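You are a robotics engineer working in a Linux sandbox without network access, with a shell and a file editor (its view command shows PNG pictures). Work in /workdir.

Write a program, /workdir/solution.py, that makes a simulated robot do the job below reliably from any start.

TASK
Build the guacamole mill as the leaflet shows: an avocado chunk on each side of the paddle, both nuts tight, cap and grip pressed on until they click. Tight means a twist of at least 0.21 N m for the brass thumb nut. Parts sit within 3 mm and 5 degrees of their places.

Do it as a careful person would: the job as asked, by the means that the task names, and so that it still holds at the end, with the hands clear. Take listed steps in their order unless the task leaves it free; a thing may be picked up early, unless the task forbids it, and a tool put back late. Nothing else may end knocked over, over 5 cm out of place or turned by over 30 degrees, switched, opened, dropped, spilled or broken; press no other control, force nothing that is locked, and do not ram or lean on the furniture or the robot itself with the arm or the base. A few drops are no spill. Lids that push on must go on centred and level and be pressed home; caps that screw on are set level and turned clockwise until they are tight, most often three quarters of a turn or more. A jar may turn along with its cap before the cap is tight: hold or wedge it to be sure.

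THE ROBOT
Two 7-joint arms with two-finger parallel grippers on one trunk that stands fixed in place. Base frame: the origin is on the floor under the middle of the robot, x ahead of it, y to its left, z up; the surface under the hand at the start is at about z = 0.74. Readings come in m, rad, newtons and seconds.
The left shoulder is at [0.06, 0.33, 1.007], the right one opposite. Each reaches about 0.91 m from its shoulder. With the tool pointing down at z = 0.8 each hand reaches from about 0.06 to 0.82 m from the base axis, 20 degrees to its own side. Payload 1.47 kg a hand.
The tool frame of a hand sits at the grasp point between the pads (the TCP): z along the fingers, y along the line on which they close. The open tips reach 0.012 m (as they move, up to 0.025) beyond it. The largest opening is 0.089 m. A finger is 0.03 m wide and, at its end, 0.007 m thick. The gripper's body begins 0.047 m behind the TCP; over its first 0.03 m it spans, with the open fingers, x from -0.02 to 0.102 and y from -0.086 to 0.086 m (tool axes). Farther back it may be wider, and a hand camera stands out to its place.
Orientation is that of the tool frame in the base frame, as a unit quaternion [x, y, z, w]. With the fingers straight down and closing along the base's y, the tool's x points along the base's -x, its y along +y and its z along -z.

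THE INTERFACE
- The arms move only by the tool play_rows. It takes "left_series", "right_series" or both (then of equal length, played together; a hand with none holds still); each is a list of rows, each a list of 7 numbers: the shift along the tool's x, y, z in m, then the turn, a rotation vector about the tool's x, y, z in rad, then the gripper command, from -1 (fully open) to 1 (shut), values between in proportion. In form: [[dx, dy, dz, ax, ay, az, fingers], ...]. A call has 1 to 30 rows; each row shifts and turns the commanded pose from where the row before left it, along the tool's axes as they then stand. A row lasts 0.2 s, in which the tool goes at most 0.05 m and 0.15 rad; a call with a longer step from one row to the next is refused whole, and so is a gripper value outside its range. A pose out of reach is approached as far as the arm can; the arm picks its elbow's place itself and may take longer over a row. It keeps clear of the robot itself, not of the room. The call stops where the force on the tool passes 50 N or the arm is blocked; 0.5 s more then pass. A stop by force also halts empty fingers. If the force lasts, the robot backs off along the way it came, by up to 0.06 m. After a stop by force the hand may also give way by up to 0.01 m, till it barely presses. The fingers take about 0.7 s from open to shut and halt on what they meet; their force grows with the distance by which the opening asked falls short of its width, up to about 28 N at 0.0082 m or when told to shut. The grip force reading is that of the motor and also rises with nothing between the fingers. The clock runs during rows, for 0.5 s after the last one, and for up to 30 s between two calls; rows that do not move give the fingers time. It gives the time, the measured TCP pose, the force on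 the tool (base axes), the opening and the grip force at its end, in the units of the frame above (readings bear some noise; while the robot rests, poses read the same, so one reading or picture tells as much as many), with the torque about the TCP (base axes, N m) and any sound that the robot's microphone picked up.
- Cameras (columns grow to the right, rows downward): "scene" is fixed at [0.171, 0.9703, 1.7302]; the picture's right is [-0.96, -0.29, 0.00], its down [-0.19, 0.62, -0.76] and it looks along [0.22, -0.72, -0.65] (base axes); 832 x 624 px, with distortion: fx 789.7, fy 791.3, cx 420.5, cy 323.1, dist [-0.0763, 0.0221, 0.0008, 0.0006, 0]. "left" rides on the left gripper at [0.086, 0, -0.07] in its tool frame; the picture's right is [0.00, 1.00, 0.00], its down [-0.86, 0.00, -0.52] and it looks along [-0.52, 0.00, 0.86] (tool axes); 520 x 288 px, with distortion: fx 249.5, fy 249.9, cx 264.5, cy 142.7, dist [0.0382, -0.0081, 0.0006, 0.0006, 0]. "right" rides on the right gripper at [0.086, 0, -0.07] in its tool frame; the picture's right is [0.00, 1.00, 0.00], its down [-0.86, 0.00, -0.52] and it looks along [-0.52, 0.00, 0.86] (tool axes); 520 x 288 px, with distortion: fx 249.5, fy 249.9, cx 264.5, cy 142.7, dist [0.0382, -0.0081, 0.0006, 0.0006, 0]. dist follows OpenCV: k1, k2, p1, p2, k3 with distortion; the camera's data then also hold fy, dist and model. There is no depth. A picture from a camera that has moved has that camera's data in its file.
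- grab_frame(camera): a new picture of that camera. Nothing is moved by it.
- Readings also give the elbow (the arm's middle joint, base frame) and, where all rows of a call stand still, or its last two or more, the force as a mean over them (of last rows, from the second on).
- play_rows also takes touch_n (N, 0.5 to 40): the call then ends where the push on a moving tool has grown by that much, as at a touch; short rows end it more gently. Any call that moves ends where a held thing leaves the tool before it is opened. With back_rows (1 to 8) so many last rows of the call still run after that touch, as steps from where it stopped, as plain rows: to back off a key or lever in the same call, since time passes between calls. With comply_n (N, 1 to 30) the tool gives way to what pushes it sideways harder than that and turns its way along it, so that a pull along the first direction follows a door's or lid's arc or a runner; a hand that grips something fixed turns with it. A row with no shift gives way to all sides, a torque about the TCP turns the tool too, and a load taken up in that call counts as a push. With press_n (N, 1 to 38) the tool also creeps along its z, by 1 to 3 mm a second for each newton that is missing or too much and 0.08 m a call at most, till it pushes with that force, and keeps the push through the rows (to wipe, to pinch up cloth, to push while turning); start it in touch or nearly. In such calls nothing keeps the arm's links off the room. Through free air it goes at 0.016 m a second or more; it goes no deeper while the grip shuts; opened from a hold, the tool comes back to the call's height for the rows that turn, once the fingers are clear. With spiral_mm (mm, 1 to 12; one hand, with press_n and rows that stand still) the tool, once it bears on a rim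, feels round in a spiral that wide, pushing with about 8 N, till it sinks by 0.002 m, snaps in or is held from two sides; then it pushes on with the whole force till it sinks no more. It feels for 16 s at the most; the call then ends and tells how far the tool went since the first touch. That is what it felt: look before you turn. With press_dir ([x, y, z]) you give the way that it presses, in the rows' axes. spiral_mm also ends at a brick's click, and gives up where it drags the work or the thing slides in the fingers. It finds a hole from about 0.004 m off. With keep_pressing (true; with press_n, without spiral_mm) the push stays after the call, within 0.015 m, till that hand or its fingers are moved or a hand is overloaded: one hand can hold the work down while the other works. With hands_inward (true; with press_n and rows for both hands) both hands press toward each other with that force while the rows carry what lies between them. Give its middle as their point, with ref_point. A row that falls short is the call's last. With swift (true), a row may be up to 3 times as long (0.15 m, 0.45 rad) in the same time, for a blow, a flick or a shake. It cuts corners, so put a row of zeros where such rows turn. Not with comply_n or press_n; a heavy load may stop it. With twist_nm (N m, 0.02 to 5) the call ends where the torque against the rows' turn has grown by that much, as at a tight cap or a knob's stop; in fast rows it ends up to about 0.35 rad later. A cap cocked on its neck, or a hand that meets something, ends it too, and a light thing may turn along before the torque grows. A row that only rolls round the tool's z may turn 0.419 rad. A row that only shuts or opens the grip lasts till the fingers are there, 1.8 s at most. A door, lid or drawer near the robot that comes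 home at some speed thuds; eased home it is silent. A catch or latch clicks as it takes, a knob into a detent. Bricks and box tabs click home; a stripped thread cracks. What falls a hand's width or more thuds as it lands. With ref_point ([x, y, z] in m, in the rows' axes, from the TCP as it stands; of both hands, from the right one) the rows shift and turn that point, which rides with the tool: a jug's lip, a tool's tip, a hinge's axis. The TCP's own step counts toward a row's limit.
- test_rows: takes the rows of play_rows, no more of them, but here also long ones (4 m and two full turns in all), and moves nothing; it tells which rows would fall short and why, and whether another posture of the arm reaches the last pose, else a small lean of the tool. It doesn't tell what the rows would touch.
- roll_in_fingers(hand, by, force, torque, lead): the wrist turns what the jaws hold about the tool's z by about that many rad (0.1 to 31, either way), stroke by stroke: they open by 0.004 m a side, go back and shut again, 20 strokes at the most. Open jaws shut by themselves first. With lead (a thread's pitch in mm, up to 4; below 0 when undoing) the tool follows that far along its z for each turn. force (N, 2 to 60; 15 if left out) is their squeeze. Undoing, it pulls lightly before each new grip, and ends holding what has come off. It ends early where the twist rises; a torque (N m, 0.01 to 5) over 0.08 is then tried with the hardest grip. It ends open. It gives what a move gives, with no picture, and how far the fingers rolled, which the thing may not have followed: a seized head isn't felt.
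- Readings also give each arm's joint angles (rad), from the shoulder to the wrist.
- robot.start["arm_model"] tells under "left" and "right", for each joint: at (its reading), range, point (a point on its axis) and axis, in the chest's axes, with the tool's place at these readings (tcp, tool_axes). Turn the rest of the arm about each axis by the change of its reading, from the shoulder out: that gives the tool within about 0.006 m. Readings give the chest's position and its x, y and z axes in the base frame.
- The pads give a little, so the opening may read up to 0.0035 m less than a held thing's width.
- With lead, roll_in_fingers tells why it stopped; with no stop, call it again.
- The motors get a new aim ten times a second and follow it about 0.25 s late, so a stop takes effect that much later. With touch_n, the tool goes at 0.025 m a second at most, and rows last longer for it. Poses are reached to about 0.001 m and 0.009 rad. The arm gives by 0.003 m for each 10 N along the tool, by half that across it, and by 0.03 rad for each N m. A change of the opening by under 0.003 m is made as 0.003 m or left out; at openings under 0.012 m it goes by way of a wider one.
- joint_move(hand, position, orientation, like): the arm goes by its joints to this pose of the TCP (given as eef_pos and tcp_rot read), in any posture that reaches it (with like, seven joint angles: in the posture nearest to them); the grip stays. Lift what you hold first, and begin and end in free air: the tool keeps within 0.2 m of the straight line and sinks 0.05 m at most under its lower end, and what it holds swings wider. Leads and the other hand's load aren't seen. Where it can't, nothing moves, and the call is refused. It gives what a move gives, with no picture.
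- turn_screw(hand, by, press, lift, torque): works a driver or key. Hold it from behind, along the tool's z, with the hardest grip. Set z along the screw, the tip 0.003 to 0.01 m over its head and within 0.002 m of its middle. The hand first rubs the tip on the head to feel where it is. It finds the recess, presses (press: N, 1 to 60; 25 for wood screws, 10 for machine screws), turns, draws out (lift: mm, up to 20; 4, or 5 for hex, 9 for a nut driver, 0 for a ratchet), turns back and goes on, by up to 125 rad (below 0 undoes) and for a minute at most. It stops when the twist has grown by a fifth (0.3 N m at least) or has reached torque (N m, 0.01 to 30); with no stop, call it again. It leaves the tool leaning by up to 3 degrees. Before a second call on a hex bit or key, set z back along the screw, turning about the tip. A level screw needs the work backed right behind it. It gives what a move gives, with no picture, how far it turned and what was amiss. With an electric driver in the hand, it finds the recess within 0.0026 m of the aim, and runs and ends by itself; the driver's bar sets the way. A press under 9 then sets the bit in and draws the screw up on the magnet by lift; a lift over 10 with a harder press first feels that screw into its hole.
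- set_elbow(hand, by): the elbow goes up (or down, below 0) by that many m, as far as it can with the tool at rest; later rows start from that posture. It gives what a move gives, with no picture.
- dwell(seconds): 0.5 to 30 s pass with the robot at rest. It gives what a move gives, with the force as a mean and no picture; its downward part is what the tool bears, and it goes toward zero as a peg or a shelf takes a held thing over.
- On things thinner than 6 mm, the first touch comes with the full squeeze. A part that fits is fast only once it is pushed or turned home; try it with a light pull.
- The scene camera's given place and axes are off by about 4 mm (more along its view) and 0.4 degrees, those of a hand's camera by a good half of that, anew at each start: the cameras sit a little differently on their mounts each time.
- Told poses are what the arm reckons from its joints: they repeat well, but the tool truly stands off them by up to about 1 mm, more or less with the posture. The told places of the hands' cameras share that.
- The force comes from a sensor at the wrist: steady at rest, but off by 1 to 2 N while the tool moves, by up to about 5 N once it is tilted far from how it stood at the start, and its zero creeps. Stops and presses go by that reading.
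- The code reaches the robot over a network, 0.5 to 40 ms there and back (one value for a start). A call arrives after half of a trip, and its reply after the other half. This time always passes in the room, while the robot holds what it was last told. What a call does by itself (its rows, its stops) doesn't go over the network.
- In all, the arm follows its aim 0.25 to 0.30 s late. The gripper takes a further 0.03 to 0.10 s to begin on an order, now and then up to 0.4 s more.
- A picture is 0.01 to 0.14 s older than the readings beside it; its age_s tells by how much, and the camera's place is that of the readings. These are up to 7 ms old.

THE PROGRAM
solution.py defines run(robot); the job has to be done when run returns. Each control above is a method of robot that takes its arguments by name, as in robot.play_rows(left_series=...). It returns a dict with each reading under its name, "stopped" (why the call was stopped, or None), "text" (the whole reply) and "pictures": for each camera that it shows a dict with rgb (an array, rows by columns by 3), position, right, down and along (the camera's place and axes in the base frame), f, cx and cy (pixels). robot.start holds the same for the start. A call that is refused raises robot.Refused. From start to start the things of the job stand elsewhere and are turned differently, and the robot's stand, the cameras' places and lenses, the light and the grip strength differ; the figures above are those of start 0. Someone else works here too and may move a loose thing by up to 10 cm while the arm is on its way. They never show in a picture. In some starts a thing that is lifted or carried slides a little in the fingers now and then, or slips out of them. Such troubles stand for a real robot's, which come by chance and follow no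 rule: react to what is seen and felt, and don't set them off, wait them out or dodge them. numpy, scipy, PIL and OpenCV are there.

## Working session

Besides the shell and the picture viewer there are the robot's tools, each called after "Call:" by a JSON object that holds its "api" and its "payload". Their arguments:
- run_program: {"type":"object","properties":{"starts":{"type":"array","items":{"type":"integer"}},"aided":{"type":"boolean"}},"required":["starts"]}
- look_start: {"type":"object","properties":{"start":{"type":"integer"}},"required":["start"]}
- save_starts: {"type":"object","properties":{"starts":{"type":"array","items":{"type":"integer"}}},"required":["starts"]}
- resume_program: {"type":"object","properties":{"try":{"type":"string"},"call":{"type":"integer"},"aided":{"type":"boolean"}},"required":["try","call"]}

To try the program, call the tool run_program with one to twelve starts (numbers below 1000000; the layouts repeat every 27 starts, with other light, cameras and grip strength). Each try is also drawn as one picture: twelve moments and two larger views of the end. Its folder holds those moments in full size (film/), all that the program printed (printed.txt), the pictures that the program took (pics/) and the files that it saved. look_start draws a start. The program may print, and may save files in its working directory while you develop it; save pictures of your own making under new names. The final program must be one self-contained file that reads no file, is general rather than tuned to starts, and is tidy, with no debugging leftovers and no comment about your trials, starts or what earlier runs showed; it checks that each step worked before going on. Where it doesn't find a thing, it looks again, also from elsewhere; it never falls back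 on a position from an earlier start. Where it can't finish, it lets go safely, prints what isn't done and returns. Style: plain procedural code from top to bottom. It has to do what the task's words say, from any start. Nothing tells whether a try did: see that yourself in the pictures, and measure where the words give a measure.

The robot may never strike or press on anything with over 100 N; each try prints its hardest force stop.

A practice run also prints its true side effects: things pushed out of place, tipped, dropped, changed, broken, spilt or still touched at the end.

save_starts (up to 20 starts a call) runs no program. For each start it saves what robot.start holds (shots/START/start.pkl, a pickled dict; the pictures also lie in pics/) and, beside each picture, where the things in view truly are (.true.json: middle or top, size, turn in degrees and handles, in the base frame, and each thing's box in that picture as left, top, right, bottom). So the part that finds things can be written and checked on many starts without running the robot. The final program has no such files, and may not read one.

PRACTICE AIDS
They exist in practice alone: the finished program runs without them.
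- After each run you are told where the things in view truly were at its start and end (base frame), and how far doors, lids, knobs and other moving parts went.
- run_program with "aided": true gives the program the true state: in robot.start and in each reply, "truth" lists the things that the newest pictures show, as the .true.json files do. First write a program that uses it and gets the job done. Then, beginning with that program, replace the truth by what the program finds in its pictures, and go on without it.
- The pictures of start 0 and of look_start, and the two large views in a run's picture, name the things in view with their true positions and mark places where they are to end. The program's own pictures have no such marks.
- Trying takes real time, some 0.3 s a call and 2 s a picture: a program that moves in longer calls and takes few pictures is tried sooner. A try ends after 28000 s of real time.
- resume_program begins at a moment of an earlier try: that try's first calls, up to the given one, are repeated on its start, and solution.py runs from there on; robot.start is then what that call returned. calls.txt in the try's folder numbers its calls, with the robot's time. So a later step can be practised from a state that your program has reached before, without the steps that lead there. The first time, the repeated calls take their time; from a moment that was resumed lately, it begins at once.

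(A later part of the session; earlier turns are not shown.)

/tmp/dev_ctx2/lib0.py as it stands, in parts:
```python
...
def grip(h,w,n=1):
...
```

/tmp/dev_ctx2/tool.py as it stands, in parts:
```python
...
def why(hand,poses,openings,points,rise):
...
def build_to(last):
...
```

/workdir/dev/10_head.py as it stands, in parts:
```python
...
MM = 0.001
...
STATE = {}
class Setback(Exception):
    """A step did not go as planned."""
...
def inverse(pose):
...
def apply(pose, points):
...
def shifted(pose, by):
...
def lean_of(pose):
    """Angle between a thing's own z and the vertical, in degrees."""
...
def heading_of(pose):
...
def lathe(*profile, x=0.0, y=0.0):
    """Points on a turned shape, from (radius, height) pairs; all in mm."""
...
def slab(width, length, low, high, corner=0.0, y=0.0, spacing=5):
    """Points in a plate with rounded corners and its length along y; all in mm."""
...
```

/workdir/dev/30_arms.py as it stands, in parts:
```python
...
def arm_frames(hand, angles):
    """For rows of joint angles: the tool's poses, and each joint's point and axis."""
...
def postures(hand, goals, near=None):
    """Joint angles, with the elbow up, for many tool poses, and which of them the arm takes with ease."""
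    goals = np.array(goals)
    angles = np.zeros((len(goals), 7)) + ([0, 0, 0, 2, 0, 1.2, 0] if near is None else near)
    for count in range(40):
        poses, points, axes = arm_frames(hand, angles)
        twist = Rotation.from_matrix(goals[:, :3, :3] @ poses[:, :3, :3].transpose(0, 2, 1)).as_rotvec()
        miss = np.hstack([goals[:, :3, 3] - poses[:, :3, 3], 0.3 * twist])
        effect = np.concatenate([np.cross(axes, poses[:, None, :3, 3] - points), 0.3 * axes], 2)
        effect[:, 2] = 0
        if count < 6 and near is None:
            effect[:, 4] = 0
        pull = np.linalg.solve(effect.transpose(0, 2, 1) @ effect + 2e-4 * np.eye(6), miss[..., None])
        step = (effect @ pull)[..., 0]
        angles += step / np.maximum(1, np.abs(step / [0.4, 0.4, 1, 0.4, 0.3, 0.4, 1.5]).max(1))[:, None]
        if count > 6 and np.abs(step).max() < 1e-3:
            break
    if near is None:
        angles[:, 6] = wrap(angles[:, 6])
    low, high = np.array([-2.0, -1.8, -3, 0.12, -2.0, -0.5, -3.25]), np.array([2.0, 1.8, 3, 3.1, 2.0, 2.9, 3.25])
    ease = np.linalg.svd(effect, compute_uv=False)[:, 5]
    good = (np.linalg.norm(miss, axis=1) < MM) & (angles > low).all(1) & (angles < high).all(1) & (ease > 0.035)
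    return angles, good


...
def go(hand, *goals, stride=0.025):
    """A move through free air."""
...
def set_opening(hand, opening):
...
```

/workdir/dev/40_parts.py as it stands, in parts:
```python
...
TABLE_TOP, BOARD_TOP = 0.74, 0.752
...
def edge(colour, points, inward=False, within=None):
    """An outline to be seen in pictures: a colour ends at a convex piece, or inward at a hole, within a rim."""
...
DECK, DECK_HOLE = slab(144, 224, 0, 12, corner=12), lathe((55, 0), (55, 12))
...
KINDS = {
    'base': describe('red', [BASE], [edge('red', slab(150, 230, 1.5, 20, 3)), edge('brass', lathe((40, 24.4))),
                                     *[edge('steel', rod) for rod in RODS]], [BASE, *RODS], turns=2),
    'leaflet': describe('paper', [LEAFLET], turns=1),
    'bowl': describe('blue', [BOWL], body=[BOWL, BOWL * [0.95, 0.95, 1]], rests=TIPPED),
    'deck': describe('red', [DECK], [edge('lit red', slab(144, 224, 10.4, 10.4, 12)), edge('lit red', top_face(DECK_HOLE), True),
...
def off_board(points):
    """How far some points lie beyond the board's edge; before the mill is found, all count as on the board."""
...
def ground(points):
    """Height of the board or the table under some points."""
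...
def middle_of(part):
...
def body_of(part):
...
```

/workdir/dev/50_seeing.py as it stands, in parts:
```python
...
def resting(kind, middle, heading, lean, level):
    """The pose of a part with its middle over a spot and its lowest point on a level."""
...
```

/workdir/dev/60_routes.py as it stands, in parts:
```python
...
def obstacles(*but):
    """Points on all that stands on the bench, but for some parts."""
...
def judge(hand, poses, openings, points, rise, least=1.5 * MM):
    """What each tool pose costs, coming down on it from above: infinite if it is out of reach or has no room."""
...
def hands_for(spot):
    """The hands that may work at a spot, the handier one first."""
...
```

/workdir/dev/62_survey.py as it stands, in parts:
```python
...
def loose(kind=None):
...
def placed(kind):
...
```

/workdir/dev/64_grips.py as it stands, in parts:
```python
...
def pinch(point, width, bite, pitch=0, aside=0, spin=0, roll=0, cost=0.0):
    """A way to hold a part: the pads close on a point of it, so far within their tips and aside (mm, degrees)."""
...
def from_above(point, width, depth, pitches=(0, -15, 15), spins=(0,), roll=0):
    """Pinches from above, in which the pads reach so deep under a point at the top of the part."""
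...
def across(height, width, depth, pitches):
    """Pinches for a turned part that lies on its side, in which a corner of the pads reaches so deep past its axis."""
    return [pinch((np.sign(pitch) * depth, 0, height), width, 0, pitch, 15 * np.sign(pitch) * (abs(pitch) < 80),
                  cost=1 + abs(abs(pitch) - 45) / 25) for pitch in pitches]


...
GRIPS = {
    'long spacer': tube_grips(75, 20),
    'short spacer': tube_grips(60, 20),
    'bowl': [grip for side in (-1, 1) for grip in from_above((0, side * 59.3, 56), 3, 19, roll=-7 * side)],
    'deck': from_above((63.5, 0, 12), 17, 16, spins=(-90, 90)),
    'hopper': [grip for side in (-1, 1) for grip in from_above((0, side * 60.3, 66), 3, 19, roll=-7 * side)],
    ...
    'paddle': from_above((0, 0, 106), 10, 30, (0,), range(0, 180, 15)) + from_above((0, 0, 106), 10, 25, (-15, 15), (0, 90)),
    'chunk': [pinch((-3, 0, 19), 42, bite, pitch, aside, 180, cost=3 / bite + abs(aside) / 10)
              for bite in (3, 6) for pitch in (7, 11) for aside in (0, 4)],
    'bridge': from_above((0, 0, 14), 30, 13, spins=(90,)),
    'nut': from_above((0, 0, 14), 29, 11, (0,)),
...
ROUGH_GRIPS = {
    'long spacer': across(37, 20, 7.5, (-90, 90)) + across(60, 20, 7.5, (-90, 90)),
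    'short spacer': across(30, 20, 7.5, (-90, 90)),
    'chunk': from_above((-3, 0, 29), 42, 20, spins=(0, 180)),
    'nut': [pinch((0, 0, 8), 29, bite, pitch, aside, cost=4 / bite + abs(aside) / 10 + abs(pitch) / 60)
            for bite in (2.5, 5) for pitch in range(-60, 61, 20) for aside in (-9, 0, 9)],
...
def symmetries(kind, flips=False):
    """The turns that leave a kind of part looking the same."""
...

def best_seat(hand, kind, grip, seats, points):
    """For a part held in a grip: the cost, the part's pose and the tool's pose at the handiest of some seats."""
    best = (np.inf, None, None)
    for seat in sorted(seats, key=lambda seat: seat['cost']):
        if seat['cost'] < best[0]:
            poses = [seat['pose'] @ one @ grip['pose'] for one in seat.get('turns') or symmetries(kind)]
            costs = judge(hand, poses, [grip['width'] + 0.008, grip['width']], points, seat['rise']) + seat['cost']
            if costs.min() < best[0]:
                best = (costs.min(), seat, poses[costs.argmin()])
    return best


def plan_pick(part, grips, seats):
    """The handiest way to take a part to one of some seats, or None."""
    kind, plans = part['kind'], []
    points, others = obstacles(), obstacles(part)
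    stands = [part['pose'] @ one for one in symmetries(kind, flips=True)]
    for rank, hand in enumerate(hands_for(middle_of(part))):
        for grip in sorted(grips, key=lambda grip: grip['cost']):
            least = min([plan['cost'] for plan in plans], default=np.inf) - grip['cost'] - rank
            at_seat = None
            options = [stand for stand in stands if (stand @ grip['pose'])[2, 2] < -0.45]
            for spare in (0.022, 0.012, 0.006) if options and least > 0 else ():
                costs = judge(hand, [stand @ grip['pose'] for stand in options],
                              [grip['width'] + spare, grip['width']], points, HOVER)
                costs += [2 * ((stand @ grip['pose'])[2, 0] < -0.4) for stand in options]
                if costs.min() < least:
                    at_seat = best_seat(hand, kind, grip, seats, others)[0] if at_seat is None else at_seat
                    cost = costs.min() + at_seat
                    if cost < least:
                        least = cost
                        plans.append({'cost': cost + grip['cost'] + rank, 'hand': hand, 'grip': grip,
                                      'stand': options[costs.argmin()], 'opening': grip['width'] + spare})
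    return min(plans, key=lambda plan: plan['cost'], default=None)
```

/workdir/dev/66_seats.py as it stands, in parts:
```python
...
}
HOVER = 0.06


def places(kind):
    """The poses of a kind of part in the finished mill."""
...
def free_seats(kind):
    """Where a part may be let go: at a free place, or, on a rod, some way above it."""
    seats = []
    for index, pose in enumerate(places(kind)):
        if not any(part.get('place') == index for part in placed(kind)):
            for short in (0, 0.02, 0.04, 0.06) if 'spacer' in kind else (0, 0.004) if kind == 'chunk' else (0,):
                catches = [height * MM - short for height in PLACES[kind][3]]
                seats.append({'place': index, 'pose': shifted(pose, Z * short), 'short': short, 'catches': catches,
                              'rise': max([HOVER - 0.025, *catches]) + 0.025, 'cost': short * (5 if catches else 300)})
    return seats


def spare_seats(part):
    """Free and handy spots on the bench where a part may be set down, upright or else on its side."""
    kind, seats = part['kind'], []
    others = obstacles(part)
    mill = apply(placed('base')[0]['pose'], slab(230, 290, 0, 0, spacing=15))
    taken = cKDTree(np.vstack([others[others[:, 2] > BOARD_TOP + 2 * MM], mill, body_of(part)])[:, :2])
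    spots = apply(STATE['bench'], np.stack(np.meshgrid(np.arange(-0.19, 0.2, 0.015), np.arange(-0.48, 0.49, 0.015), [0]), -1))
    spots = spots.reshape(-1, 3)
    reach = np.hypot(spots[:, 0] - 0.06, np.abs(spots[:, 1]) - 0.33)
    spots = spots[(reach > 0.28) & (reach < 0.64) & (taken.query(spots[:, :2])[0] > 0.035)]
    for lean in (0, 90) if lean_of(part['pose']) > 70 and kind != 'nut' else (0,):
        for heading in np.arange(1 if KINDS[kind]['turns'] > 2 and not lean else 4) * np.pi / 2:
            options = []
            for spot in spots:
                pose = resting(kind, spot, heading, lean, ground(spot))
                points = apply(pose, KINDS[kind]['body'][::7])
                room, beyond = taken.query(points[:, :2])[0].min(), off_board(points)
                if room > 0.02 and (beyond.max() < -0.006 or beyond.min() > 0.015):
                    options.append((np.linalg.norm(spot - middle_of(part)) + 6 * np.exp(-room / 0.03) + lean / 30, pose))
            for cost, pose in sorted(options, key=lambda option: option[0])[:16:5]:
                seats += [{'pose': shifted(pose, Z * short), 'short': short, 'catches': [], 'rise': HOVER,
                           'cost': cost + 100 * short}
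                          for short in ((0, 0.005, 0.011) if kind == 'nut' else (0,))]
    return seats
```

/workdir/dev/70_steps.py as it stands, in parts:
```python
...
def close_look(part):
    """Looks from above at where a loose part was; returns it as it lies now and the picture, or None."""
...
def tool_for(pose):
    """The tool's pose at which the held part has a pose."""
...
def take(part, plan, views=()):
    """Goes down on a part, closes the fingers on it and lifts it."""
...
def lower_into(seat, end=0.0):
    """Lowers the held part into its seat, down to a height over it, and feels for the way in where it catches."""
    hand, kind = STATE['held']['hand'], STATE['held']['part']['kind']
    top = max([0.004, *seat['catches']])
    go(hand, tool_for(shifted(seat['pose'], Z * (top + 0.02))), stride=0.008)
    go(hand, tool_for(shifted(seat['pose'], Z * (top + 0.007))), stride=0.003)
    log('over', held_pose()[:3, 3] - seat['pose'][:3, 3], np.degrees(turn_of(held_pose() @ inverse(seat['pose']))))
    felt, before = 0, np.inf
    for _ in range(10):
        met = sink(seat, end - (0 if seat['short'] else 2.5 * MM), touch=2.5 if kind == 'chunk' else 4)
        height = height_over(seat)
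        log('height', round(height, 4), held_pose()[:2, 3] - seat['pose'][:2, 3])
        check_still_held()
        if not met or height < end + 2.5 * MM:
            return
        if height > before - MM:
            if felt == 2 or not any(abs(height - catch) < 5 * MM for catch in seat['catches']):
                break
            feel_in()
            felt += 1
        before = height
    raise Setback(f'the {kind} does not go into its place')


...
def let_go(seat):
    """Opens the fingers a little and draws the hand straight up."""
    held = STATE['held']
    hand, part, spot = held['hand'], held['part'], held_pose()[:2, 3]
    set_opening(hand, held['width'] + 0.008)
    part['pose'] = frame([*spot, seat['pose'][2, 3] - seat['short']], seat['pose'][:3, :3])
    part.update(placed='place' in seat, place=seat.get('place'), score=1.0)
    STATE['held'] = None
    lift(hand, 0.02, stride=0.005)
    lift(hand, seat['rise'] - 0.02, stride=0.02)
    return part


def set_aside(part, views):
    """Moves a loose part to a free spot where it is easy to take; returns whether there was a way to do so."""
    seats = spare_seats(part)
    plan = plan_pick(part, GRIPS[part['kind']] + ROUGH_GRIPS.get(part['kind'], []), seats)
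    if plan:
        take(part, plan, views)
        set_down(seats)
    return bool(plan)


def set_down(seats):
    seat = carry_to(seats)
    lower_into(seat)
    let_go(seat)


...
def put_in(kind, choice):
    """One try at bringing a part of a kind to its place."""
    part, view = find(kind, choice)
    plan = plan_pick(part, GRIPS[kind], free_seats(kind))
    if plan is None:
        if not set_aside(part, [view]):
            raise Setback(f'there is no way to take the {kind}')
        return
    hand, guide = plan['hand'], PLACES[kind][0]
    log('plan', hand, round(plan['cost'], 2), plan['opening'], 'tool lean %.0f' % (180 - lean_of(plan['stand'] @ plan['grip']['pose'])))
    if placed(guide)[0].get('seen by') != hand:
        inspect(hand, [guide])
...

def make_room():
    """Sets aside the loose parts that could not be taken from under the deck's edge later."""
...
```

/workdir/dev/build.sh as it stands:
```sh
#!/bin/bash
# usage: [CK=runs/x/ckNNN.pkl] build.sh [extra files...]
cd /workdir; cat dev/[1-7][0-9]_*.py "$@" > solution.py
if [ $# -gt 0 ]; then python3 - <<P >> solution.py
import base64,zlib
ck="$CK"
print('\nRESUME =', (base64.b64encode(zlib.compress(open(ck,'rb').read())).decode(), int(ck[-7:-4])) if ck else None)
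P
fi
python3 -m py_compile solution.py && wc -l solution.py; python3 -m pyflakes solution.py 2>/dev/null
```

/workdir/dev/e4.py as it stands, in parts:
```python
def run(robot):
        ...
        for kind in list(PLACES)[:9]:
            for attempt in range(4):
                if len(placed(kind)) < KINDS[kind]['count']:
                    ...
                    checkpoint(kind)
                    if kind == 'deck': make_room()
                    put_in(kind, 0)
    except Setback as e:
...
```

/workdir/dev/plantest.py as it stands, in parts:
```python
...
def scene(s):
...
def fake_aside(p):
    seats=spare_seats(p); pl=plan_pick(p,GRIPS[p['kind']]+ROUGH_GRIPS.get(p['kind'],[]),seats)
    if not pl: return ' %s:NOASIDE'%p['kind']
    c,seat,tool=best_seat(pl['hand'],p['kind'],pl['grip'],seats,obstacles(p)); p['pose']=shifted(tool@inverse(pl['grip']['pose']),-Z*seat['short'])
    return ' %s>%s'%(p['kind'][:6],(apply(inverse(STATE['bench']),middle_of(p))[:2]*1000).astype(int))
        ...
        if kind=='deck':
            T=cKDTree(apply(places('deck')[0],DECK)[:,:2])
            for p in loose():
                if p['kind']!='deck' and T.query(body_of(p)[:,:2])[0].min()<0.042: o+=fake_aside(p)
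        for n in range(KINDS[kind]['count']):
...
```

```bash
cd /workdir; cat > /tmp/c.py <<'E'
__name__='x'
exec(open('/workdir/dev/plantest.py').read())
scene(10); build_to('deck')
p=loose('bridge')[0]; S=spare_seats(p); print(len(S))
for g in GRIPS['bridge']:
    why('right',[p['pose']@o@g['pose'] for o in symmetries('bridge')],[0.036,0.03],obstacles(),0.06)
scene(10); build_to('chunk'); p=loose('chunk')[0]
for g in GRIPS['chunk']:
    print('seat'); why('right',[s['pose']@g['pose'] for s in free_seats('chunk')[::2]],[0.05,0.042],obstacles(p),0.06)
print('pick'); why('right',[q['pose']@g['pose'] for q in loose('chunk')],[0.05,0.042],obstacles(),0.06)
print(p['pose'])
E
python3 /tmp/c.py
```

```text
8
   hd   91 tilt  0 True True [ 0.48  0.35  0.    2.17  0.    0.63 -1.11] dq 0.16 arm 0.061 head 0.0100 gap 0.0000 box 8
   hd  -89 tilt  0 True True [0.48 0.35 0.   2.17 0.   0.63 2.04] dq 0.16 arm 0.061 head 0.0100 gap 0.0000 box 9
   hd   91 tilt 15 True True [ 0.58  0.43  0.    2.01 -0.29  0.87 -0.81] dq 0.14 arm 0.063 head 0.0100 gap 0.0000 box 8
   hd  -89 tilt 15 True True [0.41 0.3  0.   2.25 0.49 0.53 1.55] dq 0.14 arm 0.063 head 0.0100 gap 0.0000 box 9
   hd   91 tilt 15 True True [ 0.41  0.3   0.    2.25  0.49  0.53 -1.59] dq 0.14 arm 0.063 head 0.0100 gap 0.0000 box 8
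   hd  -89 tilt 15 True True [ 0.58  0.43  0.    2.01 -0.29  0.87  2.34] dq 0.14 arm 0.063 head 0.0100 gap 0.0000 box 9
seat
   hd -179 tilt  7 True True [ 0.36  0.7   0.    1.24  0.04  1.32 -2.81] dq 0.16 arm 0.013 head 0.1172 gap 0.0002 box 4
   hd    1 tilt  7 True True [ 0.43  0.34  0.    1.85 -0.06  0.84  0.45] dq 0.15 arm 0.013 head 0.1172 gap 0.0002 box 4
seat
   hd -179 tilt  7 True True [ 0.36  0.72  0.    1.21  0.04  1.33 -2.81] dq 0.16 arm 0.015 head 0.1167 gap 0.0000 box 2
   hd    1 tilt  7 True True [ 0.43  0.33  0.    1.87 -0.07  0.84  0.45] dq 0.15 arm 0.015 head 0.1167 gap 0.0000 box 2
seat
   hd -179 tilt 11 True True [ 0.35  0.79  0.    1.08  0.06  1.45 -2.82] dq 0.18 arm 0.019 head 0.1162 gap 0.0000 box 4
   hd    1 tilt 11 True True [ 0.43  0.3   0.    1.93 -0.11  0.74  0.49] dq 0.15 arm 0.019 head 0.1162 gap 0.0000 box 4
seat
   hd -179 tilt 11 True True [ 0.35  0.81  0.    1.05  0.06  1.46 -2.82] dq 0.19 arm 0.021 head 0.1154 gap 0.0000 box 2
   hd    1 tilt 11 True True [ 0.44  0.29  0.    1.94 -0.12  0.73  0.5 ] dq 0.15 arm 0.021 head 0.1154 gap 0.0000 box 2
seat
   hd -179 tilt  7 True True [ 0.36  0.7   0.    1.24  0.04  1.31 -2.81] dq 0.16 arm 0.011 head 0.1142 gap 0.0000 box 4
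   hd    1 tilt  7 True True [ 0.43  0.34  0.    1.85 -0.07  0.84  0.45] dq 0.15 arm 0.011 head 0.1142 gap 0.0000 box 4
seat
   hd -179 tilt  7 True True [ 0.36  0.72  0.    1.22  0.04  1.32 -2.81] dq 0.16 arm 0.013 head 0.1137 gap 0.0000 box 2
   hd    1 tilt  7 True True [ 0.43  0.33  0.    1.87 -0.07  0.83  0.45] dq 0.15 arm 0.013 head 0.1137 gap 0.0000 box 2
seat
   hd -179 tilt 11 True True [ 0.35  0.78  0.    1.1   0.06  1.44 -2.82] dq 0.17 arm 0.017 head 0.1132 gap 0.0000 box 4
   hd    1 tilt 11 True True [ 0.43  0.31  0.    1.93 -0.12  0.73  0.49] dq 0.15 arm 0.017 head 0.1132 gap 0.0000 box 4
seat
   hd -179 tilt 11 True True [ 0.35  0.8   0.    1.06  0.06  1.46 -2.82] dq 0.18 arm 0.019 head 0.1125 gap 0.0000 box 2
   hd    1 tilt 11 True True [ 0.44  0.3   0.    1.95 -0.12  0.73  0.5 ] dq 0.15 arm 0.019 head 0.1125 gap 0.0000 box 2
pick
   hd -179 tilt 11 True True [ 0.06  0.4   0.    2.05  0.01  0.89 -3.11] dq 0.15 arm 0.055 head 0.0095 gap 0.0000 box 5
   hd -179 tilt 11 True True [ 0.06  0.21  0.    2.32  0.01  0.79 -3.11] dq 0.17 arm 0.073 head 0.0095 gap 0.0040 box 0
[[ 0.9998 -0.0175  0.      0.524 ]
 [ 0.0175  0.9998  0.     -0.302 ]
 [ 0.      0.      1.      0.752 ]
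 [ 0.      0.      0.      1.    ]]
```

```bash
cd /workdir; python3 - <<'E'
s=open('dev/64_grips.py').read()
s=s.replace("""    'chunk': [pinch((-3, 0, 19), 42, bite, pitch, aside, 180, cost=3 / bite + abs(aside) / 10)
              for bite in (3, 6) for pitch in (7, 11) for aside in (0, 4)],""","""    'chunk': [pinch((-7, 0, 19), 42, bite, pitch * side, 0, 90 + 90 * side, cost=3 / bite)
              for bite in (4, 6) for pitch in (9, 12) for side in (1, -1)],""")
s=s.replace("""    'long spacer': across(37, 20, 7.5, (-90, 90)) + across(60, 20, 7.5, (-90, 90)),
    'short spacer': across(30, 20, 7.5, (-90, 90)),
""","""    'long spacer': [grip for height in (37, 60) for depth in (7.5, 3) for grip in across(height, 20, depth, (-90, 90))],
    'short spacer': [grip for depth in (7.5, 3) for grip in across(30, 20, depth, (-90, 90))],
    'bridge': [grip for y in (-55, 55) for grip in from_above((0, y, 14), 30, 11, (0,), (-90, 90))],
""")
s=s.replace("cost=1 + abs(abs(pitch) - 45) / 25) for pitch","cost=abs(abs(pitch) - 45) / 25 + 7 / depth) for pitch")
s=s.replace("costs = judge(hand, poses, [grip['width'] + 0.008, grip['width']], points, seat['rise']) + seat['cost']","costs = judge(hand, poses, [release_opening(grip['width']), grip['width']], points, seat['rise']) + seat['cost']")
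s=s.replace("def best_seat(",'''def release_opening(width):
    """How far the fingers open to let go of a part; a wide part leaves little room."""
    return width + (0.008 if width < 0.04 else 0.004)


def best_seat(''')
open('dev/64_grips.py','w').write(s)
s=open('dev/66_seats.py').read()
s=s.replace("else (0, 0.004) if kind == 'chunk'","else (0.002, 0.005, 0.009) if kind == 'chunk'")
open('dev/66_seats.py','w').write(s)
s=open('dev/70_steps.py').read()
s=s.replace("set_opening(hand, held['width'] + 0.008)","set_opening(hand, release_opening(held['width']))")
open('dev/70_steps.py','w').write(s)
E
cat > /tmp/c.py <<'E'
__name__='x'
exec(open('/workdir/dev/plantest.py').read())
scene(10); build_to('chunk'); p=loose('chunk')[0]
print(STATE['robot'].start['arm_model']['right']['range'])
for g in GRIPS['chunk']:
    print('seat'); why('right',[s['pose']@g['pose'] for s in free_seats('chunk')[:3]],[0.046,0.042],obstacles(p),0.06)
scene(0)
for k in ('long spacer','short spacer'):
  p=[p for p in loose(k) if lean_of(p['pose'])>45][0]; print(k,p['pose'][:3,2],middle_of(p))
  for g in ROUGH_GRIPS[k][:4:2]+GRIPS[k][3:5]:
    P=[p['pose']@o@g['pose'] for o in symmetries(k,True)]; P=[q for q in P if q[2,2]<-0.6 and q[0,2]>-0.1 and q[2,0]>-0.1 and abs(q[2,1])<0.4]
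    print('g'); P and why('right',P,[0.026,0.02],obstacles(),0.06)
E
python3 /tmp/c.py
```

```text
[[-3.05433, 3.05433], [-2.02458, 2.05949], [-3.05433, 3.05433], [-0.05236, 3.15905], [-3.05433, 3.05433], [-1.65806, 3.10669], [-3.05433, 3.05433]]
seat
   hd -179 tilt  9 True True [ 0.36  0.72  0.    1.19  0.05  1.38 -2.81] dq 0.16 arm 0.014 head 0.1177 gap 0.0000 box 11
   hd -179 tilt  9 True True [ 0.36  0.72  0.    1.19  0.05  1.38 -2.81] dq 0.16 arm 0.017 head 0.1207 gap 0.0000 box 11
   hd -179 tilt  9 True True [ 0.36  0.72  0.    1.18  0.05  1.39 -2.81] dq 0.17 arm 0.020 head 0.1247 gap 0.0010 box 11
seat
   hd    1 tilt  9 True True [0.36 0.72 0.   1.19 0.05 1.38 0.33] dq 0.16 arm 0.014 head 0.1177 gap 0.0000 box 11
   hd    1 tilt  9 True True [0.36 0.72 0.   1.19 0.05 1.38 0.33] dq 0.16 arm 0.017 head 0.1207 gap 0.0000 box 11
   hd    1 tilt  9 True True [0.36 0.72 0.   1.18 0.05 1.39 0.33] dq 0.17 arm 0.020 head 0.1247 gap 0.0002 box 13
seat
   hd -179 tilt 12 True True [ 0.35  0.79  0.    1.08  0.07  1.47 -2.82] dq 0.18 arm 0.019 head 0.1170 gap 0.0000 box 4
   hd -179 tilt 12 True True [ 0.35  0.79  0.    1.07  0.07  1.48 -2.82] dq 0.19 arm 0.021 head 0.1200 gap 0.0019 box 4
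   hd -179 tilt 12 True True [ 0.35  0.79  0.    1.06  0.07  1.49 -2.82] dq 0.19 arm 0.024 head 0.1240 gap 0.0031 box 0
seat
   hd    1 tilt 12 True True [0.35 0.79 0.   1.08 0.07 1.47 0.32] dq 0.18 arm 0.019 head 0.1170 gap 0.0000 box 4
   hd    1 tilt 12 True True [0.35 0.79 0.   1.07 0.07 1.48 0.32] dq 0.19 arm 0.021 head 0.1200 gap 0.0000 box 13
   hd    1 tilt 12 True True [0.35 0.79 0.   1.06 0.07 1.49 0.32] dq 0.19 arm 0.024 head 0.1240 gap 0.0020 box 13
seat
   hd -179 tilt  9 True True [ 0.36  0.72  0.    1.2   0.05  1.37 -2.81] dq 0.16 arm 0.013 head 0.1157 gap 0.0000 box 11
   hd -179 tilt  9 True True [ 0.36  0.72  0.    1.19  0.05  1.38 -2.81] dq 0.16 arm 0.015 head 0.1187 gap 0.0000 box 11
   hd -179 tilt  9 True True [ 0.36  0.72  0.    1.19  0.05  1.39 -2.81] dq 0.17 arm 0.018 head 0.1227 gap 0.0008 box 11
seat
   hd    1 tilt  9 True True [0.36 0.72 0.   1.2  0.05 1.37 0.33] dq 0.16 arm 0.013 head 0.1157 gap 0.0000 box 11
   hd    1 tilt  9 True True [0.36 0.72 0.   1.19 0.05 1.38 0.33] dq 0.16 arm 0.015 head 0.1187 gap 0.0000 box 11
   hd    1 tilt  9 True True [0.36 0.72 0.   1.19 0.05 1.39 0.33] dq 0.17 arm 0.018 head 0.1227 gap 0.0000 box 13
seat
   hd -179 tilt 12 True True [ 0.35  0.79  0.    1.08  0.07  1.47 -2.82] dq 0.18 arm 0.017 head 0.1150 gap 0.0000 box 4
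   hd -179 tilt 12 True True [ 0.35  0.79  0.    1.08  0.07  1.48 -2.82] dq 0.18 arm 0.019 head 0.1180 gap 0.0006 box 4
   hd -179 tilt 12 True True [ 0.35  0.78  0.    1.07  0.07  1.49 -2.82] dq 0.19 arm 0.022 head 0.1220 gap 0.0030 box 0
seat
   hd    1 tilt 12 True True [0.35 0.79 0.   1.09 0.07 1.47 0.32] dq 0.18 arm 0.017 head 0.1150 gap 0.0000 box 4
   hd    1 tilt 12 True True [0.35 0.79 0.   1.08 0.07 1.48 0.32] dq 0.18 arm 0.019 head 0.1180 gap 0.0000 box 13
   hd    1 tilt 12 True True [0.35 0.78 0.   1.07 0.07 1.49 0.32] dq 0.19 arm 0.022 head 0.1220 gap 0.0000 box 13
long spacer [-0.0872 -0.9962  0.    ] [ 0.766  -0.459   0.7498]
g
   hd   85 tilt  0 False False [-0.18  1.22  0.    0.7  -0.    1.22 -1.66] dq 0.13 arm 0.082 head 0.0023 gap 0.0032 box 0
   hd   85 tilt 15 True True [-0.19  0.91  0.    1.36  0.04  0.61 -1.7 ] dq 0.11 arm 0.057 head -0.0026 gap 0.0030 box 0
   hd  -95 tilt 15 True True [-0.19  0.91  0.    1.35  0.04  0.62  1.44] dq 0.11 arm 0.058 head -0.0026 gap 0.0030 box 0
   hd  -95 tilt  0 False False [-0.18  1.22  0.    0.69 -0.    1.22  1.48] dq 0.13 arm 0.083 head 0.0023 gap 0.0032 box 0
g
   hd   85 tilt  0 False False [-0.18  1.22  0.    0.7  -0.    1.23 -1.66] dq 0.14 arm 0.086 head 0.0068 gap 0.0032 box 0
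   hd   85 tilt 15 True True [-0.19  0.9   0.    1.36  0.04  0.62 -1.7 ] dq 0.11 arm 0.061 head 0.0017 gap 0.0030 box 0
   hd  -95 tilt 15 True True [-0.19  0.9   0.    1.36  0.04  0.62  1.44] dq 0.11 arm 0.061 head 0.0017 gap 0.0030 box 0
   hd  -95 tilt  0 False False [-0.18  1.22  0.    0.69 -0.    1.23  1.48] dq 0.14 arm 0.086 head 0.0068 gap 0.0032 box 0
g
   hd   85 tilt 45 False False [-0.46  1.62  0.    0.09  0.71  1.69 -1.94] dq 0.08 arm 0.002 head 0.0023 gap 0.0032 box 0
   hd  100 tilt 47 False False [-0.46  1.37  0.    0.59  0.83  1.39 -2.3 ] dq 0.13 arm 0.017 head -0.0026 gap 0.0030 box 0
   hd -110 tilt 47 True True [ 0.07  1.1   0.    1.08 -0.95  1.11  2.35] dq 0.11 arm -0.029 head -0.0026 gap 0.0000 box 8
   hd  -95 tilt 45 False False [ 0.09  1.46  0.    0.4  -0.77  1.48  1.9 ] dq 0.08 arm -0.003 head 0.0023 gap 0.0032 box 0
g
short spacer [0.0175 0.9998 0.    ] [ 0.767  -0.59    0.7498]
g
   hd  -91 tilt 15 True True [-0.37  1.08  0.    1.04  0.13  0.78  1.13] dq 0.10 arm 0.064 head -0.0026 gap 0.0030 box 0
   hd  -91 tilt  0 False False [-0.35  1.27  0.    0.61 -0.    1.24  1.24] dq 0.09 arm 0.055 head 0.0023 gap 0.0032 box 0
   hd   89 tilt  0 False False [-0.35  1.27  0.    0.61 -0.    1.24 -1.91] dq 0.09 arm 0.055 head 0.0023 gap 0.0032 box 0
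   hd   89 tilt 15 True True [-0.37  1.08  0.    1.04  0.13  0.78 -2.01] dq 0.10 arm 0.064 head -0.0026 gap 0.0030 box 0
g
   hd  -91 tilt 15 True True [-0.38  1.06  0.    1.05  0.13  0.78  1.13] dq 0.10 arm 0.077 head 0.0017 gap 0.0030 box 0
   hd  -91 tilt  0 False False [-0.35  1.27  0.    0.6  -0.    1.25  1.24] dq 0.09 arm 0.057 head 0.0068 gap 0.0032 box 0
   hd   89 tilt  0 False False [-0.35  1.27  0.    0.6  -0.    1.25 -1.91] dq 0.09 arm 0.057 head 0.0068 gap 0.0032 box 0
   hd   89 tilt 15 True True [-0.38  1.06  0.    1.05  0.13  0.78 -2.01] dq 0.10 arm 0.077 head 0.0017 gap 0.0030 box 0
g
   hd -106 tilt 47 True True [-0.16  1.07  0.    1.16 -1.07  0.88  2.24] dq 0.12 arm 0.036 head -0.0026 gap 0.0030 box 0
   hd  -91 tilt 45 False True [-0.12  1.32  0.    0.67 -0.85  1.21  1.81] dq 0.12 arm 0.055 head 0.0023 gap 0.0032 box 0
   hd   89 tilt 45 False False [-0.59  1.53  0.    0.22  0.61  1.76 -2.13] dq 0.08 arm -0.056 head -0.0876 gap 0.0032 box 0
   hd  104 tilt 47 False False [-0.6   1.33  0.    0.63  0.74  1.49 -2.43] dq 0.08 arm -0.063 head -0.0868 gap 0.0030 box 0
g
```

```bash
cd /workdir; python3 - <<'E'
s=open('dev/66_seats.py').read()
i=s.index('def spare_seats')
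s=s[:i]+'''def pick_cost(kind, pose, points):
    """What it would cost to take a part with a pose in one of the grips that bring it to its place."""
    tools = [pose @ one @ grip['pose'] for grip in GRIPS[kind][:6] for one in symmetries(kind, flips=True)[::2 if
             KINDS[kind]['turns'] > 2 and lean_of(pose) < 45 else 1]]
    tools, width = [tool for tool in tools if tool[2, 2] < -0.45], GRIPS[kind][0]['width']
    return judge(hands_for(pose[:3, 3])[0], tools, [width + 0.012, width], points, HOVER).min() if tools else np.inf


def spare_seats(part):
    """Free spots on the bench where a part may be set down, upright or else on its side, and be taken again with ease."""
    kind, seats = part['kind'], []
    others = np.vstack([obstacles(part), apply(placed('base')[0]['pose'], MILL)])
    taken = cKDTree(np.vstack([others[others[:, 2] > BOARD_TOP + 2 * MM], body_of(part)])[:, :2])
    spots = apply(STATE['bench'], np.stack(np.meshgrid(np.arange(-0.21, 0.24, 0.01), np.arange(-0.5, 0.51, 0.01), [0]), -1))
    spots = spots.reshape(-1, 3)
    reach = np.hypot(spots[:, 0] - 0.06, np.abs(spots[:, 1]) - 0.33)
    spots = spots[(reach > 0.26) & (reach < 0.66) & (taken.query(spots[:, :2])[0] > 0.03)]
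    for lean in (0, 90) if lean_of(part['pose']) > 70 and kind != 'nut' else (0,):
        for heading in np.arange(1 if KINDS[kind]['turns'] > 2 and not lean else 4) * np.pi / 2:
            shape = resting(kind, np.zeros(3), heading, lean, 0)
            plan = np.unique(np.round(apply(shape, KINDS[kind]['body'])[:, :2] / 0.008), axis=0) * 0.008
            points = spots[:, None] + np.c_[plan, np.zeros(len(plan))]
            room, beyond = taken.query(points[..., :2], distance_upper_bound=0.1)[0].min(1), off_board(points)
            costs = np.linalg.norm(spots - middle_of(part), axis=1) + 6 * np.exp(-room / 0.03) + lean / 30
            costs[(room < 0.016) | (beyond.max(1) > -0.006) & (beyond.min(1) < 0.015)] = np.inf
            for _ in range(5):
                spot, cost = spots[costs.argmin()], costs.min()
                costs[np.linalg.norm(spots - spot, axis=1) < 0.06] = np.inf
                pose = shifted(shape, [*spot[:2], ground(spot)])
                cost += pick_cost(kind, pose, others) if np.isfinite(cost) else 0
                seats += [{'pose': shifted(pose, Z * short), 'short': short, 'catches': [], 'rise': HOVER,
                           'cost': cost + 100 * short} for short in ((0, 0.005, 0.011) if kind == 'nut' else (0,))]
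    return sorted([seat for seat in seats if np.isfinite(seat['cost'])], key=lambda seat: seat['cost'])[:12]
'''
s=s.replace("HOVER = 0.06\n","HOVER = 0.06\n# The room that the mill takes up as it grows.\nMILL = np.vstack([slab(150, 230, 0, 109, spacing=12), lathe((64, 109), (64, 163)), slab(30, 220, 109, 199, spacing=12)])\n")
open('dev/66_seats.py','w').write(s)

s=open('dev/64_grips.py').read()
s=s.replace("for bite in (4, 6) for pitch in (9, 12) for side in (1, -1)],","for bite in (4.5,) for pitch in (11, 13) for side in (1, -1)],")
s=s.replace('''def plan_pick(part, grips, seats):
    """The handiest way to take a part to one of some seats, or None."""
    kind, plans = part['kind'], []
    points, others = obstacles(), obstacles(part)''','''def plan_pick(part, grips, seats, *without):
    """The handiest way to take a part to one of some seats, if some other parts were not there, or None."""
    kind, plans = part['kind'], []
    points, others = obstacles(*without), obstacles(part, *without)''')
s=s.replace("""                        plans.append({'cost': cost + grip['cost'] + rank, 'hand': hand, 'grip': grip,""","""                        plans.append({'cost': cost + grip['cost'] + rank, 'hand': hand, 'grip': grip, 'seats': seats,""")
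s=s.replace("""    'chunk': from_above((-3, 0, 29), 42, 20, spins=(0, 180)),""","""    'chunk': from_above((-5, 0, 29), 42, 20, (0, -15, 15, -30, 30), (0, 180)),""")
open('dev/64_grips.py','w').write(s)

s=open('dev/66_seats.py').read()
s+='''

def plan_aside(part, *without):
    return plan_pick(part, GRIPS[part['kind']] + ROUGH_GRIPS.get(part['kind'], []), spare_seats(part), *without)


def first_to_move(part, plan_for):
    """The loose neighbour of a part without which there would be a plan for it, or None."""
    near = cKDTree(body_of(part))
    gaps = [(near.query(body_of(other))[0].min(), other) for other in loose() if other is not part]
    for gap, other in sorted(gaps, key=lambda pair: pair[0])[:3]:
        if gap < 0.07 and plan_for(other) and plan_aside(other):
            return other
    return None


def in_the_way(part):
    """Which part to set aside, if there is no way to bring a part straight to its place: a neighbour or the part itself."""
    seats = free_seats(part['kind'])
    return (first_to_move(part, lambda other: plan_pick(part, GRIPS[part['kind']], seats, other))
            or plan_aside(part) and part or first_to_move(part, lambda other: plan_aside(part, other)))


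def under_deck():
    """The loose parts that could not be taken from under the deck's edge."""
    deck = cKDTree(apply(places('deck')[0], DECK)[:, :2])
    return [part for part in loose() if part['kind'] != 'deck' and deck.query(body_of(part)[:, :2])[0].min() < 0.042]
'''
open('dev/66_seats.py','w').write(s)

s=open('dev/70_steps.py').read()
i=s.index('def set_aside'); j=s.index('def set_down')
s=s[:i]+'''def set_aside(part):
    """Moves a loose part to a free spot where it is easy to take."""
    found = close_look(part)
    plan = found and plan_aside(found['part'])
    if not plan:
        raise Setback(f"there is no way to move the {part['kind']} aside")
    take(found['part'], plan, [found['view']])
    set_down(plan['seats'])


'''+s[j:]
s=s.replace('''        if not set_aside(part, [view]):
            raise Setback(f'there is no way to take the {kind}')
        return
''','''        return set_aside(in_the_way(part) or part)
''')
s=s[:s.index('def make_room')].rstrip()+'\n'
open('dev/70_steps.py','w').write(s)

s=open('dev/e4.py').read()
s=s.replace("if kind == 'deck': make_room()\n                    put_in(kind, 0)","if kind == 'deck' and under_deck(): set_aside(under_deck()[0])\n                    else: put_in(kind, 0)").replace('range(4)','range(6)')
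open('dev/e4.py','w').write(s)

s=open('dev/plantest.py').read()
s=s.replace("seats=spare_seats(p); pl=plan_pick(p,GRIPS[p['kind']]+ROUGH_GRIPS.get(p['kind'],[]),seats)","pl=plan_aside(p); seats=pl and pl['seats']")
s=s.replace("""            T=cKDTree(apply(places('deck')[0],DECK)[:,:2])
            for p in loose():
                if p['kind']!='deck' and T.query(body_of(p)[:,:2])[0].min()<0.042: o+=fake_aside(p)""","""            for p in under_deck(): o+=fake_aside(p)""")
s=s.replace("""                if not pl:
                    o+=fake_aside(p); pl""","""                for _ in range(2):
                  if not pl:
                    o+=fake_aside(in_the_way(p) or p); pl""")
open('dev/plantest.py','w').write(s)
E
export OMP_NUM_THREADS=1; (python3 dev/plantest.py 10 6 19 1 > /tmp/p1.txt 2>&1 & python3 dev/plantest.py 21 0 18 4 > /tmp/p2.txt 2>&1; wait); cat /tmp/p1.txt /tmp/p2.txt
```

```text
10 41s  lon:r1.3 lon:r1.3 bow:r1.0 bridge:NOASIDE dec:l1.2 hop:l0.8 sie:r3.8 pad:r0.5 short >[ -89 -480] chu:r6.4 chu:r7.1 sho:r0.9 sho:r1.0 bridge:NOASIDE bridge:NOASIDE bridge:NOPLAN nut:r2.0 nut:r2.9 cra:r0.9
6 36s  lon:r1.3 lon:r1.3 bow:r1.0 bridge:NOASIDE dec:l1.1 hop:l0.8 sie:l2.8 pad:r0.5 chu:r6.4 chu:r7.0 sho:r1.0 sho:r1.0 bridge:NOASIDE bridge:NOASIDE bridge:NOPLAN nut:r2.0 nut:r2.5 cra:r0.9
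19 39s  lon:r1.3 lon:r1.3 bow:r1.0 bridge:NOASIDE dec:l1.2 hop:l0.8 sie:l2.8 pad:r0.5 chu:r6.4 chu:r7.0 sho:r1.0 sho:r1.0 bridge:NOASIDE bridge:NOASIDE bridge:NOPLAN nut:r2.2 nut:r2.2 cra:r0.9
1 39s  lon:r1.3 lon:r1.3 bow:r1.0 bridge:NOASIDE dec:l1.7 hop:l0.8 sie:l2.8 pad:r0.4 chu:r7.2 chu:r9.5 sho:r1.0 sho:r1.0 bridge:NOASIDE bridge:NOASIDE bridge:NOPLAN nut:r2.1 cra:r0.9
21 41s  lon:r1.3 lon:r1.3 bow:r1.0 bridge:NOASIDE dec:l1.2 hop:l0.8 sie:l2.8 pad:r0.5 chu:r6.5 chu:r6.3 sho:r1.0 sho:r2.4 bridge:NOASIDE bridge:NOASIDE bridge:NOPLAN nut:r2.8 nut:r2.2 cra:r0.8
0 60s  lon:r1.3 long s>[  20 -500] lon:r3.4 bow:r1.0 bridge:NOASIDE dec:r2.1 hop:l0.8 sie:r3.8 pad:r0.5 chu:r6.4 chu:r7.2 sho:r1.0 short >[  0 250] sho:l3.5 bridge:NOASIDE bridge:NOASIDE bridge:NOPLAN nut:r2.2 cra:r1.0
18 92s  long s>[-209 -500] lon:r3.7 long s>[-209 -500] lon:r3.7 bow:r1.0 bridge:NOASIDE hopper>[  30 -219] dec:l3.3 hop:r0.8 sie:r3.8 pad:r0.4 chu:r7.1 chunk>[-99 240] chunk>[ 30 290] chunk:NOPLAN sho:r2.4 sho:r4.4 bridge:NOASIDE bridge:NOASIDE bridge:NOPLAN nut:r2.1 nut>[-159 -229] nut>[ -39 -219] nut:NOPLAN cra:r1.0
4 51s  lon:r1.3 lon:r5.1 bow:r1.0 bridge:NOASIDE dec:l1.2 hop:l0.8 sie:l2.8 pad:r0.5 chu:r6.5 chu:r6.3 sho:r1.0 sho:r3.8 bridge:NOASIDE bridge:NOASIDE bridge:NOPLAN nut>[ 180 -309] nut:r2.0 nut:r3.0 cra:r0.8
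```

```bash
cd /workdir; cat > /tmp/c.py <<'E'
__name__='x'
exec(open('/workdir/dev/plantest.py').read())
scene(6); build_to('deck')
p=loose('bridge')[0]; S=spare_seats(p); print([( (apply(inverse(STATE['bench']),s['pose'][:3,3])*1000).round(),round(s['cost'],1),round(np.degrees(heading_of(s['pose'])))) for s in S])
for g in ROUGH_GRIPS['bridge']:
    why('right',[p['pose']@g['pose']],[0.036,0.03],obstacles(),0.06)
scene(18); build_to('nut'); p=loose('nut')[0]; g=GRIPS['nut'][0]
for s in free_seats('nut'): why('right',[s['pose']@o@g['pose'] for o in symmetries('nut')[::4]],[0.037,0.029],obstacles(p),0.06)
E
python3 /tmp/c.py
```

```text
[]
   hd  -91 tilt  0 True True [ 0.42 -0.17  0.    2.83  0.    0.47  2.01] dq 0.26 arm 0.062 head 0.0120 gap 0.0030 box 0
   hd   89 tilt  0 True True [ 0.42 -0.17  0.    2.83  0.    0.47 -1.13] dq 0.26 arm 0.062 head 0.0120 gap 0.0030 box 0
   hd  -91 tilt  0 True True [0.7  0.02 0.   2.63 0.   0.5  2.28] dq 0.21 arm 0.062 head 0.0120 gap 0.0030 box 0
   hd   89 tilt  0 True True [ 0.7   0.02  0.    2.63  0.    0.5  -0.86] dq 0.21 arm 0.062 head 0.0120 gap 0.0030 box 0
   hd    0 tilt  0 True True [0.23 0.49 0.   1.39 0.   1.26 0.23] dq 0.17 arm 0.097 head 0.1860 gap 0.0036 box 1
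   hd   60 tilt  0 True True [ 0.23  0.49  0.    1.39  0.    1.26 -0.82] dq 0.17 arm 0.097 head 0.1860 gap 0.0036 box 0
   hd  120 tilt  0 True True [ 0.23  0.49  0.    1.39  0.    1.26 -1.87] dq 0.17 arm 0.097 head 0.1860 gap 0.0036 box 0
   hd  180 tilt  0 True True [ 0.23  0.49  0.    1.39  0.    1.26 -2.91] dq 0.17 arm 0.097 head 0.1860 gap 0.0036 box 0
   hd -120 tilt  0 True True [0.23 0.49 0.   1.39 0.   1.26 2.32] dq 0.17 arm 0.097 head 0.1860 gap 0.0036 box 0
   hd  -60 tilt  0 True True [0.23 0.49 0.   1.39 0.   1.26 1.28] dq 0.17 arm 0.097 head 0.1860 gap 0.0036 box 0
   hd    0 tilt  0 True False [0.5  0.83 0.   0.84 0.   1.47 0.5 ] dq 0.44 arm 0.097 head 0.1860 gap 0.0036 box 0
   hd   60 tilt  0 True False [ 0.5   0.83  0.    0.84  0.    1.47 -0.55] dq 0.44 arm 0.097 head 0.1860 gap 0.0036 box 0
   hd  120 tilt  0 True False [ 0.5   0.83  0.    0.84  0.    1.47 -1.6 ] dq 0.44 arm 0.097 head 0.1860 gap 0.0036 box 0
   hd  180 tilt  0 True False [ 0.5   0.83  0.    0.84  0.    1.47 -2.65] dq 0.44 arm 0.097 head 0.1860 gap 0.0036 box 1
   hd -120 tilt  0 True False [0.5  0.83 0.   0.84 0.   1.47 2.59] dq 0.44 arm 0.097 head 0.1860 gap 0.0036 box 0
   hd  -60 tilt  0 True False [0.5  0.83 0.   0.84 0.   1.47 1.54] dq 0.44 arm 0.097 head 0.1860 gap 0.0036 box 0
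```

```bash
cd /workdir; python3 - <<'E'
s=open('dev/64_grips.py').read()
s=s.replace("from_above((0, 0, 14), 30, 13, spins=(90,))","from_above((0, 0, 14), 30, 11, spins=(90,))")
s=s.replace("""[pinch((-7, 0, 19), 42, bite, pitch * side, 0, 90 + 90 * side, cost=3 / bite)
              for bite in (4.5,) for pitch in (11, 13) for side in (1, -1)],""","""[pinch((x, 0, 19), 42, 4.5, pitch * side, 0, 90 + 90 * side)
              for x, pitch in ((-7, 13), (-7, 11), (-3, 8), (0, 4)) for side in (1, -1)],""")
open('dev/64_grips.py','w').write(s)
s=open('dev/66_seats.py').read()
s=s.replace("(0.002, 0.005, 0.009) if","(0.002, 0.005, 0.009, 0.016, 0.025) if")
s=s.replace("""                seats.append({'place': index, 'pose': shifted(pose, Z * short), 'short': short, 'catches': catches,
                              'rise': max([HOVER - 0.025, *catches]) + 0.025, 'cost': short * (5 if catches else 300)})""","""                rise = max([0.016 if kind == 'nut' else 0.04 - short, *catches]) + 0.018
                seats.append({'place': index, 'pose': shifted(pose, Z * short), 'short': short, 'catches': catches,
                              'rise': rise, 'cost': short * (5 if catches else 300)})""")
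open('dev/66_seats.py','w').write(s)
s=open('dev/70_steps.py').read()
s=s.replace("""    go(hand, tool_for(shifted(seat['pose'], Z * (top + 0.02))), stride=0.008)
    go(hand, tool_for(shifted(seat['pose'], Z * (top + 0.007))), stride=0.003)
""","""    go(hand, *[tool_for(shifted(seat['pose'], Z * (top + height))) for height in (0.014, 0.007)], stride=0.004)
""")
open('dev/70_steps.py','w').write(s)
s=open('dev/30_arms.py').read()
s=s.replace("ease > 0.035","ease > 0.028")
open('dev/30_arms.py','w').write(s)
E
export OMP_NUM_THREADS=1; (python3 dev/plantest.py 10 6 19 > /tmp/p1.txt 2>&1 & python3 dev/plantest.py 21 18 > /tmp/p2.txt 2>&1; wait); cat /tmp/p1.txt /tmp/p2.txt; dev/build.sh dev/dbg.py dev/e4.py
```

```text
10 41s  lon:r1.3 lon:r1.3 bow:r1.0 bridge:NOASIDE dec:l1.2 hop:l0.8 sie:r3.8 pad:r0.5 short >[ -89 -480] chu:r5.8 chu:r6.5 sho:r0.9 sho:r1.0 bridge:NOASIDE bridge:NOASIDE bridge:NOPLAN nut:r2.0 nut:r2.9 cra:r0.9
6 18s  lon:r1.3 lon:r1.3 bow:r1.0 bridge>[ 180 -409] dec:l1.1 hop:l0.8 sie:l2.8 pad:r0.5 chu:r5.8 chu:r6.4 sho:r1.0 sho:r1.0 bri:r1.1 nut:r2.0 nut:r2.5 cra:r0.9
19 19s  lon:r1.3 lon:r1.3 bow:r1.0 bridge>[150 380] dec:l1.2 hop:l0.8 sie:l2.8 pad:r0.5 chu:r5.8 chu:r6.4 sho:r1.0 sho:r1.0 bri:l3.4 nut:r2.2 nut:r2.2 cra:r0.9
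21 26s  lon:r1.3 lon:r1.3 bow:r1.0 bridge>[ 180 -409] dec:l1.2 hop:l0.8 sie:l2.8 pad:r0.5 chu:r5.8 chu:r5.6 sho:r1.0 sho:r2.4 bri:r1.1 nut:r2.8 nut:r2.2 cra:r0.8
18 56s  long s>[-209 -500] lon:r3.7 long s>[-209 -500] lon:r3.7 bow:r1.0 bridge>[ 50 470] dec:l3.5 hop:l0.8 sie:r3.8 pad:r0.4 chu:r6.4 chu:r9.8 sho:r2.4 sho:r4.4 bridge>[-19 330] bridge>[-19 220] bri:r3.6 nut:r2.1 nut>[-159 -229] nut>[ -39 -219] nut:NOPLAN cra:r1.0
1499 solution.py
```

```bash
cd /workdir; python3 - <<'E'
s=open('dev/64_grips.py').read()
s=s.replace("""    'bridge': [grip for y in (-55, 55) for grip in from_above((0, y, 14), 30, 11, (0,), (-90, 90))],
""","""    'bridge': [grip for y in (-55, 55) for grip in from_above((0, y, 14), 30, 11, (0,), (-90, 90))]
    + [pinch((0, -85, 3), 30, 0, pitch, 15, 90, cost=1) for pitch in (35, 50, 65)],
""")
open('dev/64_grips.py','w').write(s)
s=open('dev/66_seats.py').read()
s=s.replace("""    return [part for part in loose() if part['kind'] != 'deck' and deck.query""","""    return [part for part in loose() if part['kind'] not in ('deck', 'bridge') and deck.query""")
open('dev/66_seats.py','w').write(s)
E
cat > /tmp/c.py <<'E'
__name__='x'
exec(open('/workdir/dev/plantest.py').read())
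scene(10); build_to('bridge')
p=loose('bridge')[0]; 
for g in ROUGH_GRIPS['bridge'][4:]:
    why('right',[p['pose']@o@g['pose'] for o in symmetries('bridge')],[0.036,0.03],obstacles(),0.06)
print(fake_aside(p))
scene(18); build_to('nut'); p=loose('nut')[0]; g=GRIPS['nut'][0]
s=free_seats('nut')[1]; P=[shifted(s['pose']@g['pose'],Z*h) for h in np.arange(0,0.07,0.01)]
a,good=postures('right',P); print(P[0][:3,3],a[:,3],good, np.linalg.norm(arm_frames('right',a)[0][:,:3,3]-np.array(P)[:,:3,3],axis=1))
E
python3 /tmp/c.py
```

```text
   hd   91 tilt 35 True True [ 0.04  0.33  0.    2.29  0.97  0.77 -2.35] dq 0.15 arm 0.049 head -0.0052 gap 0.0030 box 0
   hd  -89 tilt 35 True True [ 0.83  0.86  0.    1.36 -0.41  1.41  2.55] dq 0.10 arm 0.048 head -0.0052 gap 0.0030 box 0
   hd   91 tilt 50 False False [-0.24  0.92  0.    1.74 -2.14 -1.07  0.54] dq 0.14 arm 0.014 head -0.0110 gap 0.0030 box 0
   hd  -89 tilt 50 True True [ 0.9   1.14  0.    0.97 -0.52  1.75  2.55] dq 0.10 arm 0.069 head -0.0110 gap 0.0030 box 0
   hd   91 tilt 65 False False [-0.29  1.12  0.    1.63 -2.02 -1.28  0.39] dq 0.16 arm -0.060 head -0.0152 gap 0.0030 box 0
   hd  -89 tilt 65 False False [ 0.95  1.41  0.    0.6  -0.65  2.06  2.49] dq 0.33 arm 0.060 head -0.0152 gap 0.0030 box 0
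 bridge:NOASIDE
[ 0.655  -0.008   0.9622] [0.8354 0.7858 0.7262 0.6499 0.5298 0.3997 0.4012 0.5302] [ True  True  True False False False False False] [0.     0.     0.     0.     0.     0.0014 0.0037 0.0091]
```

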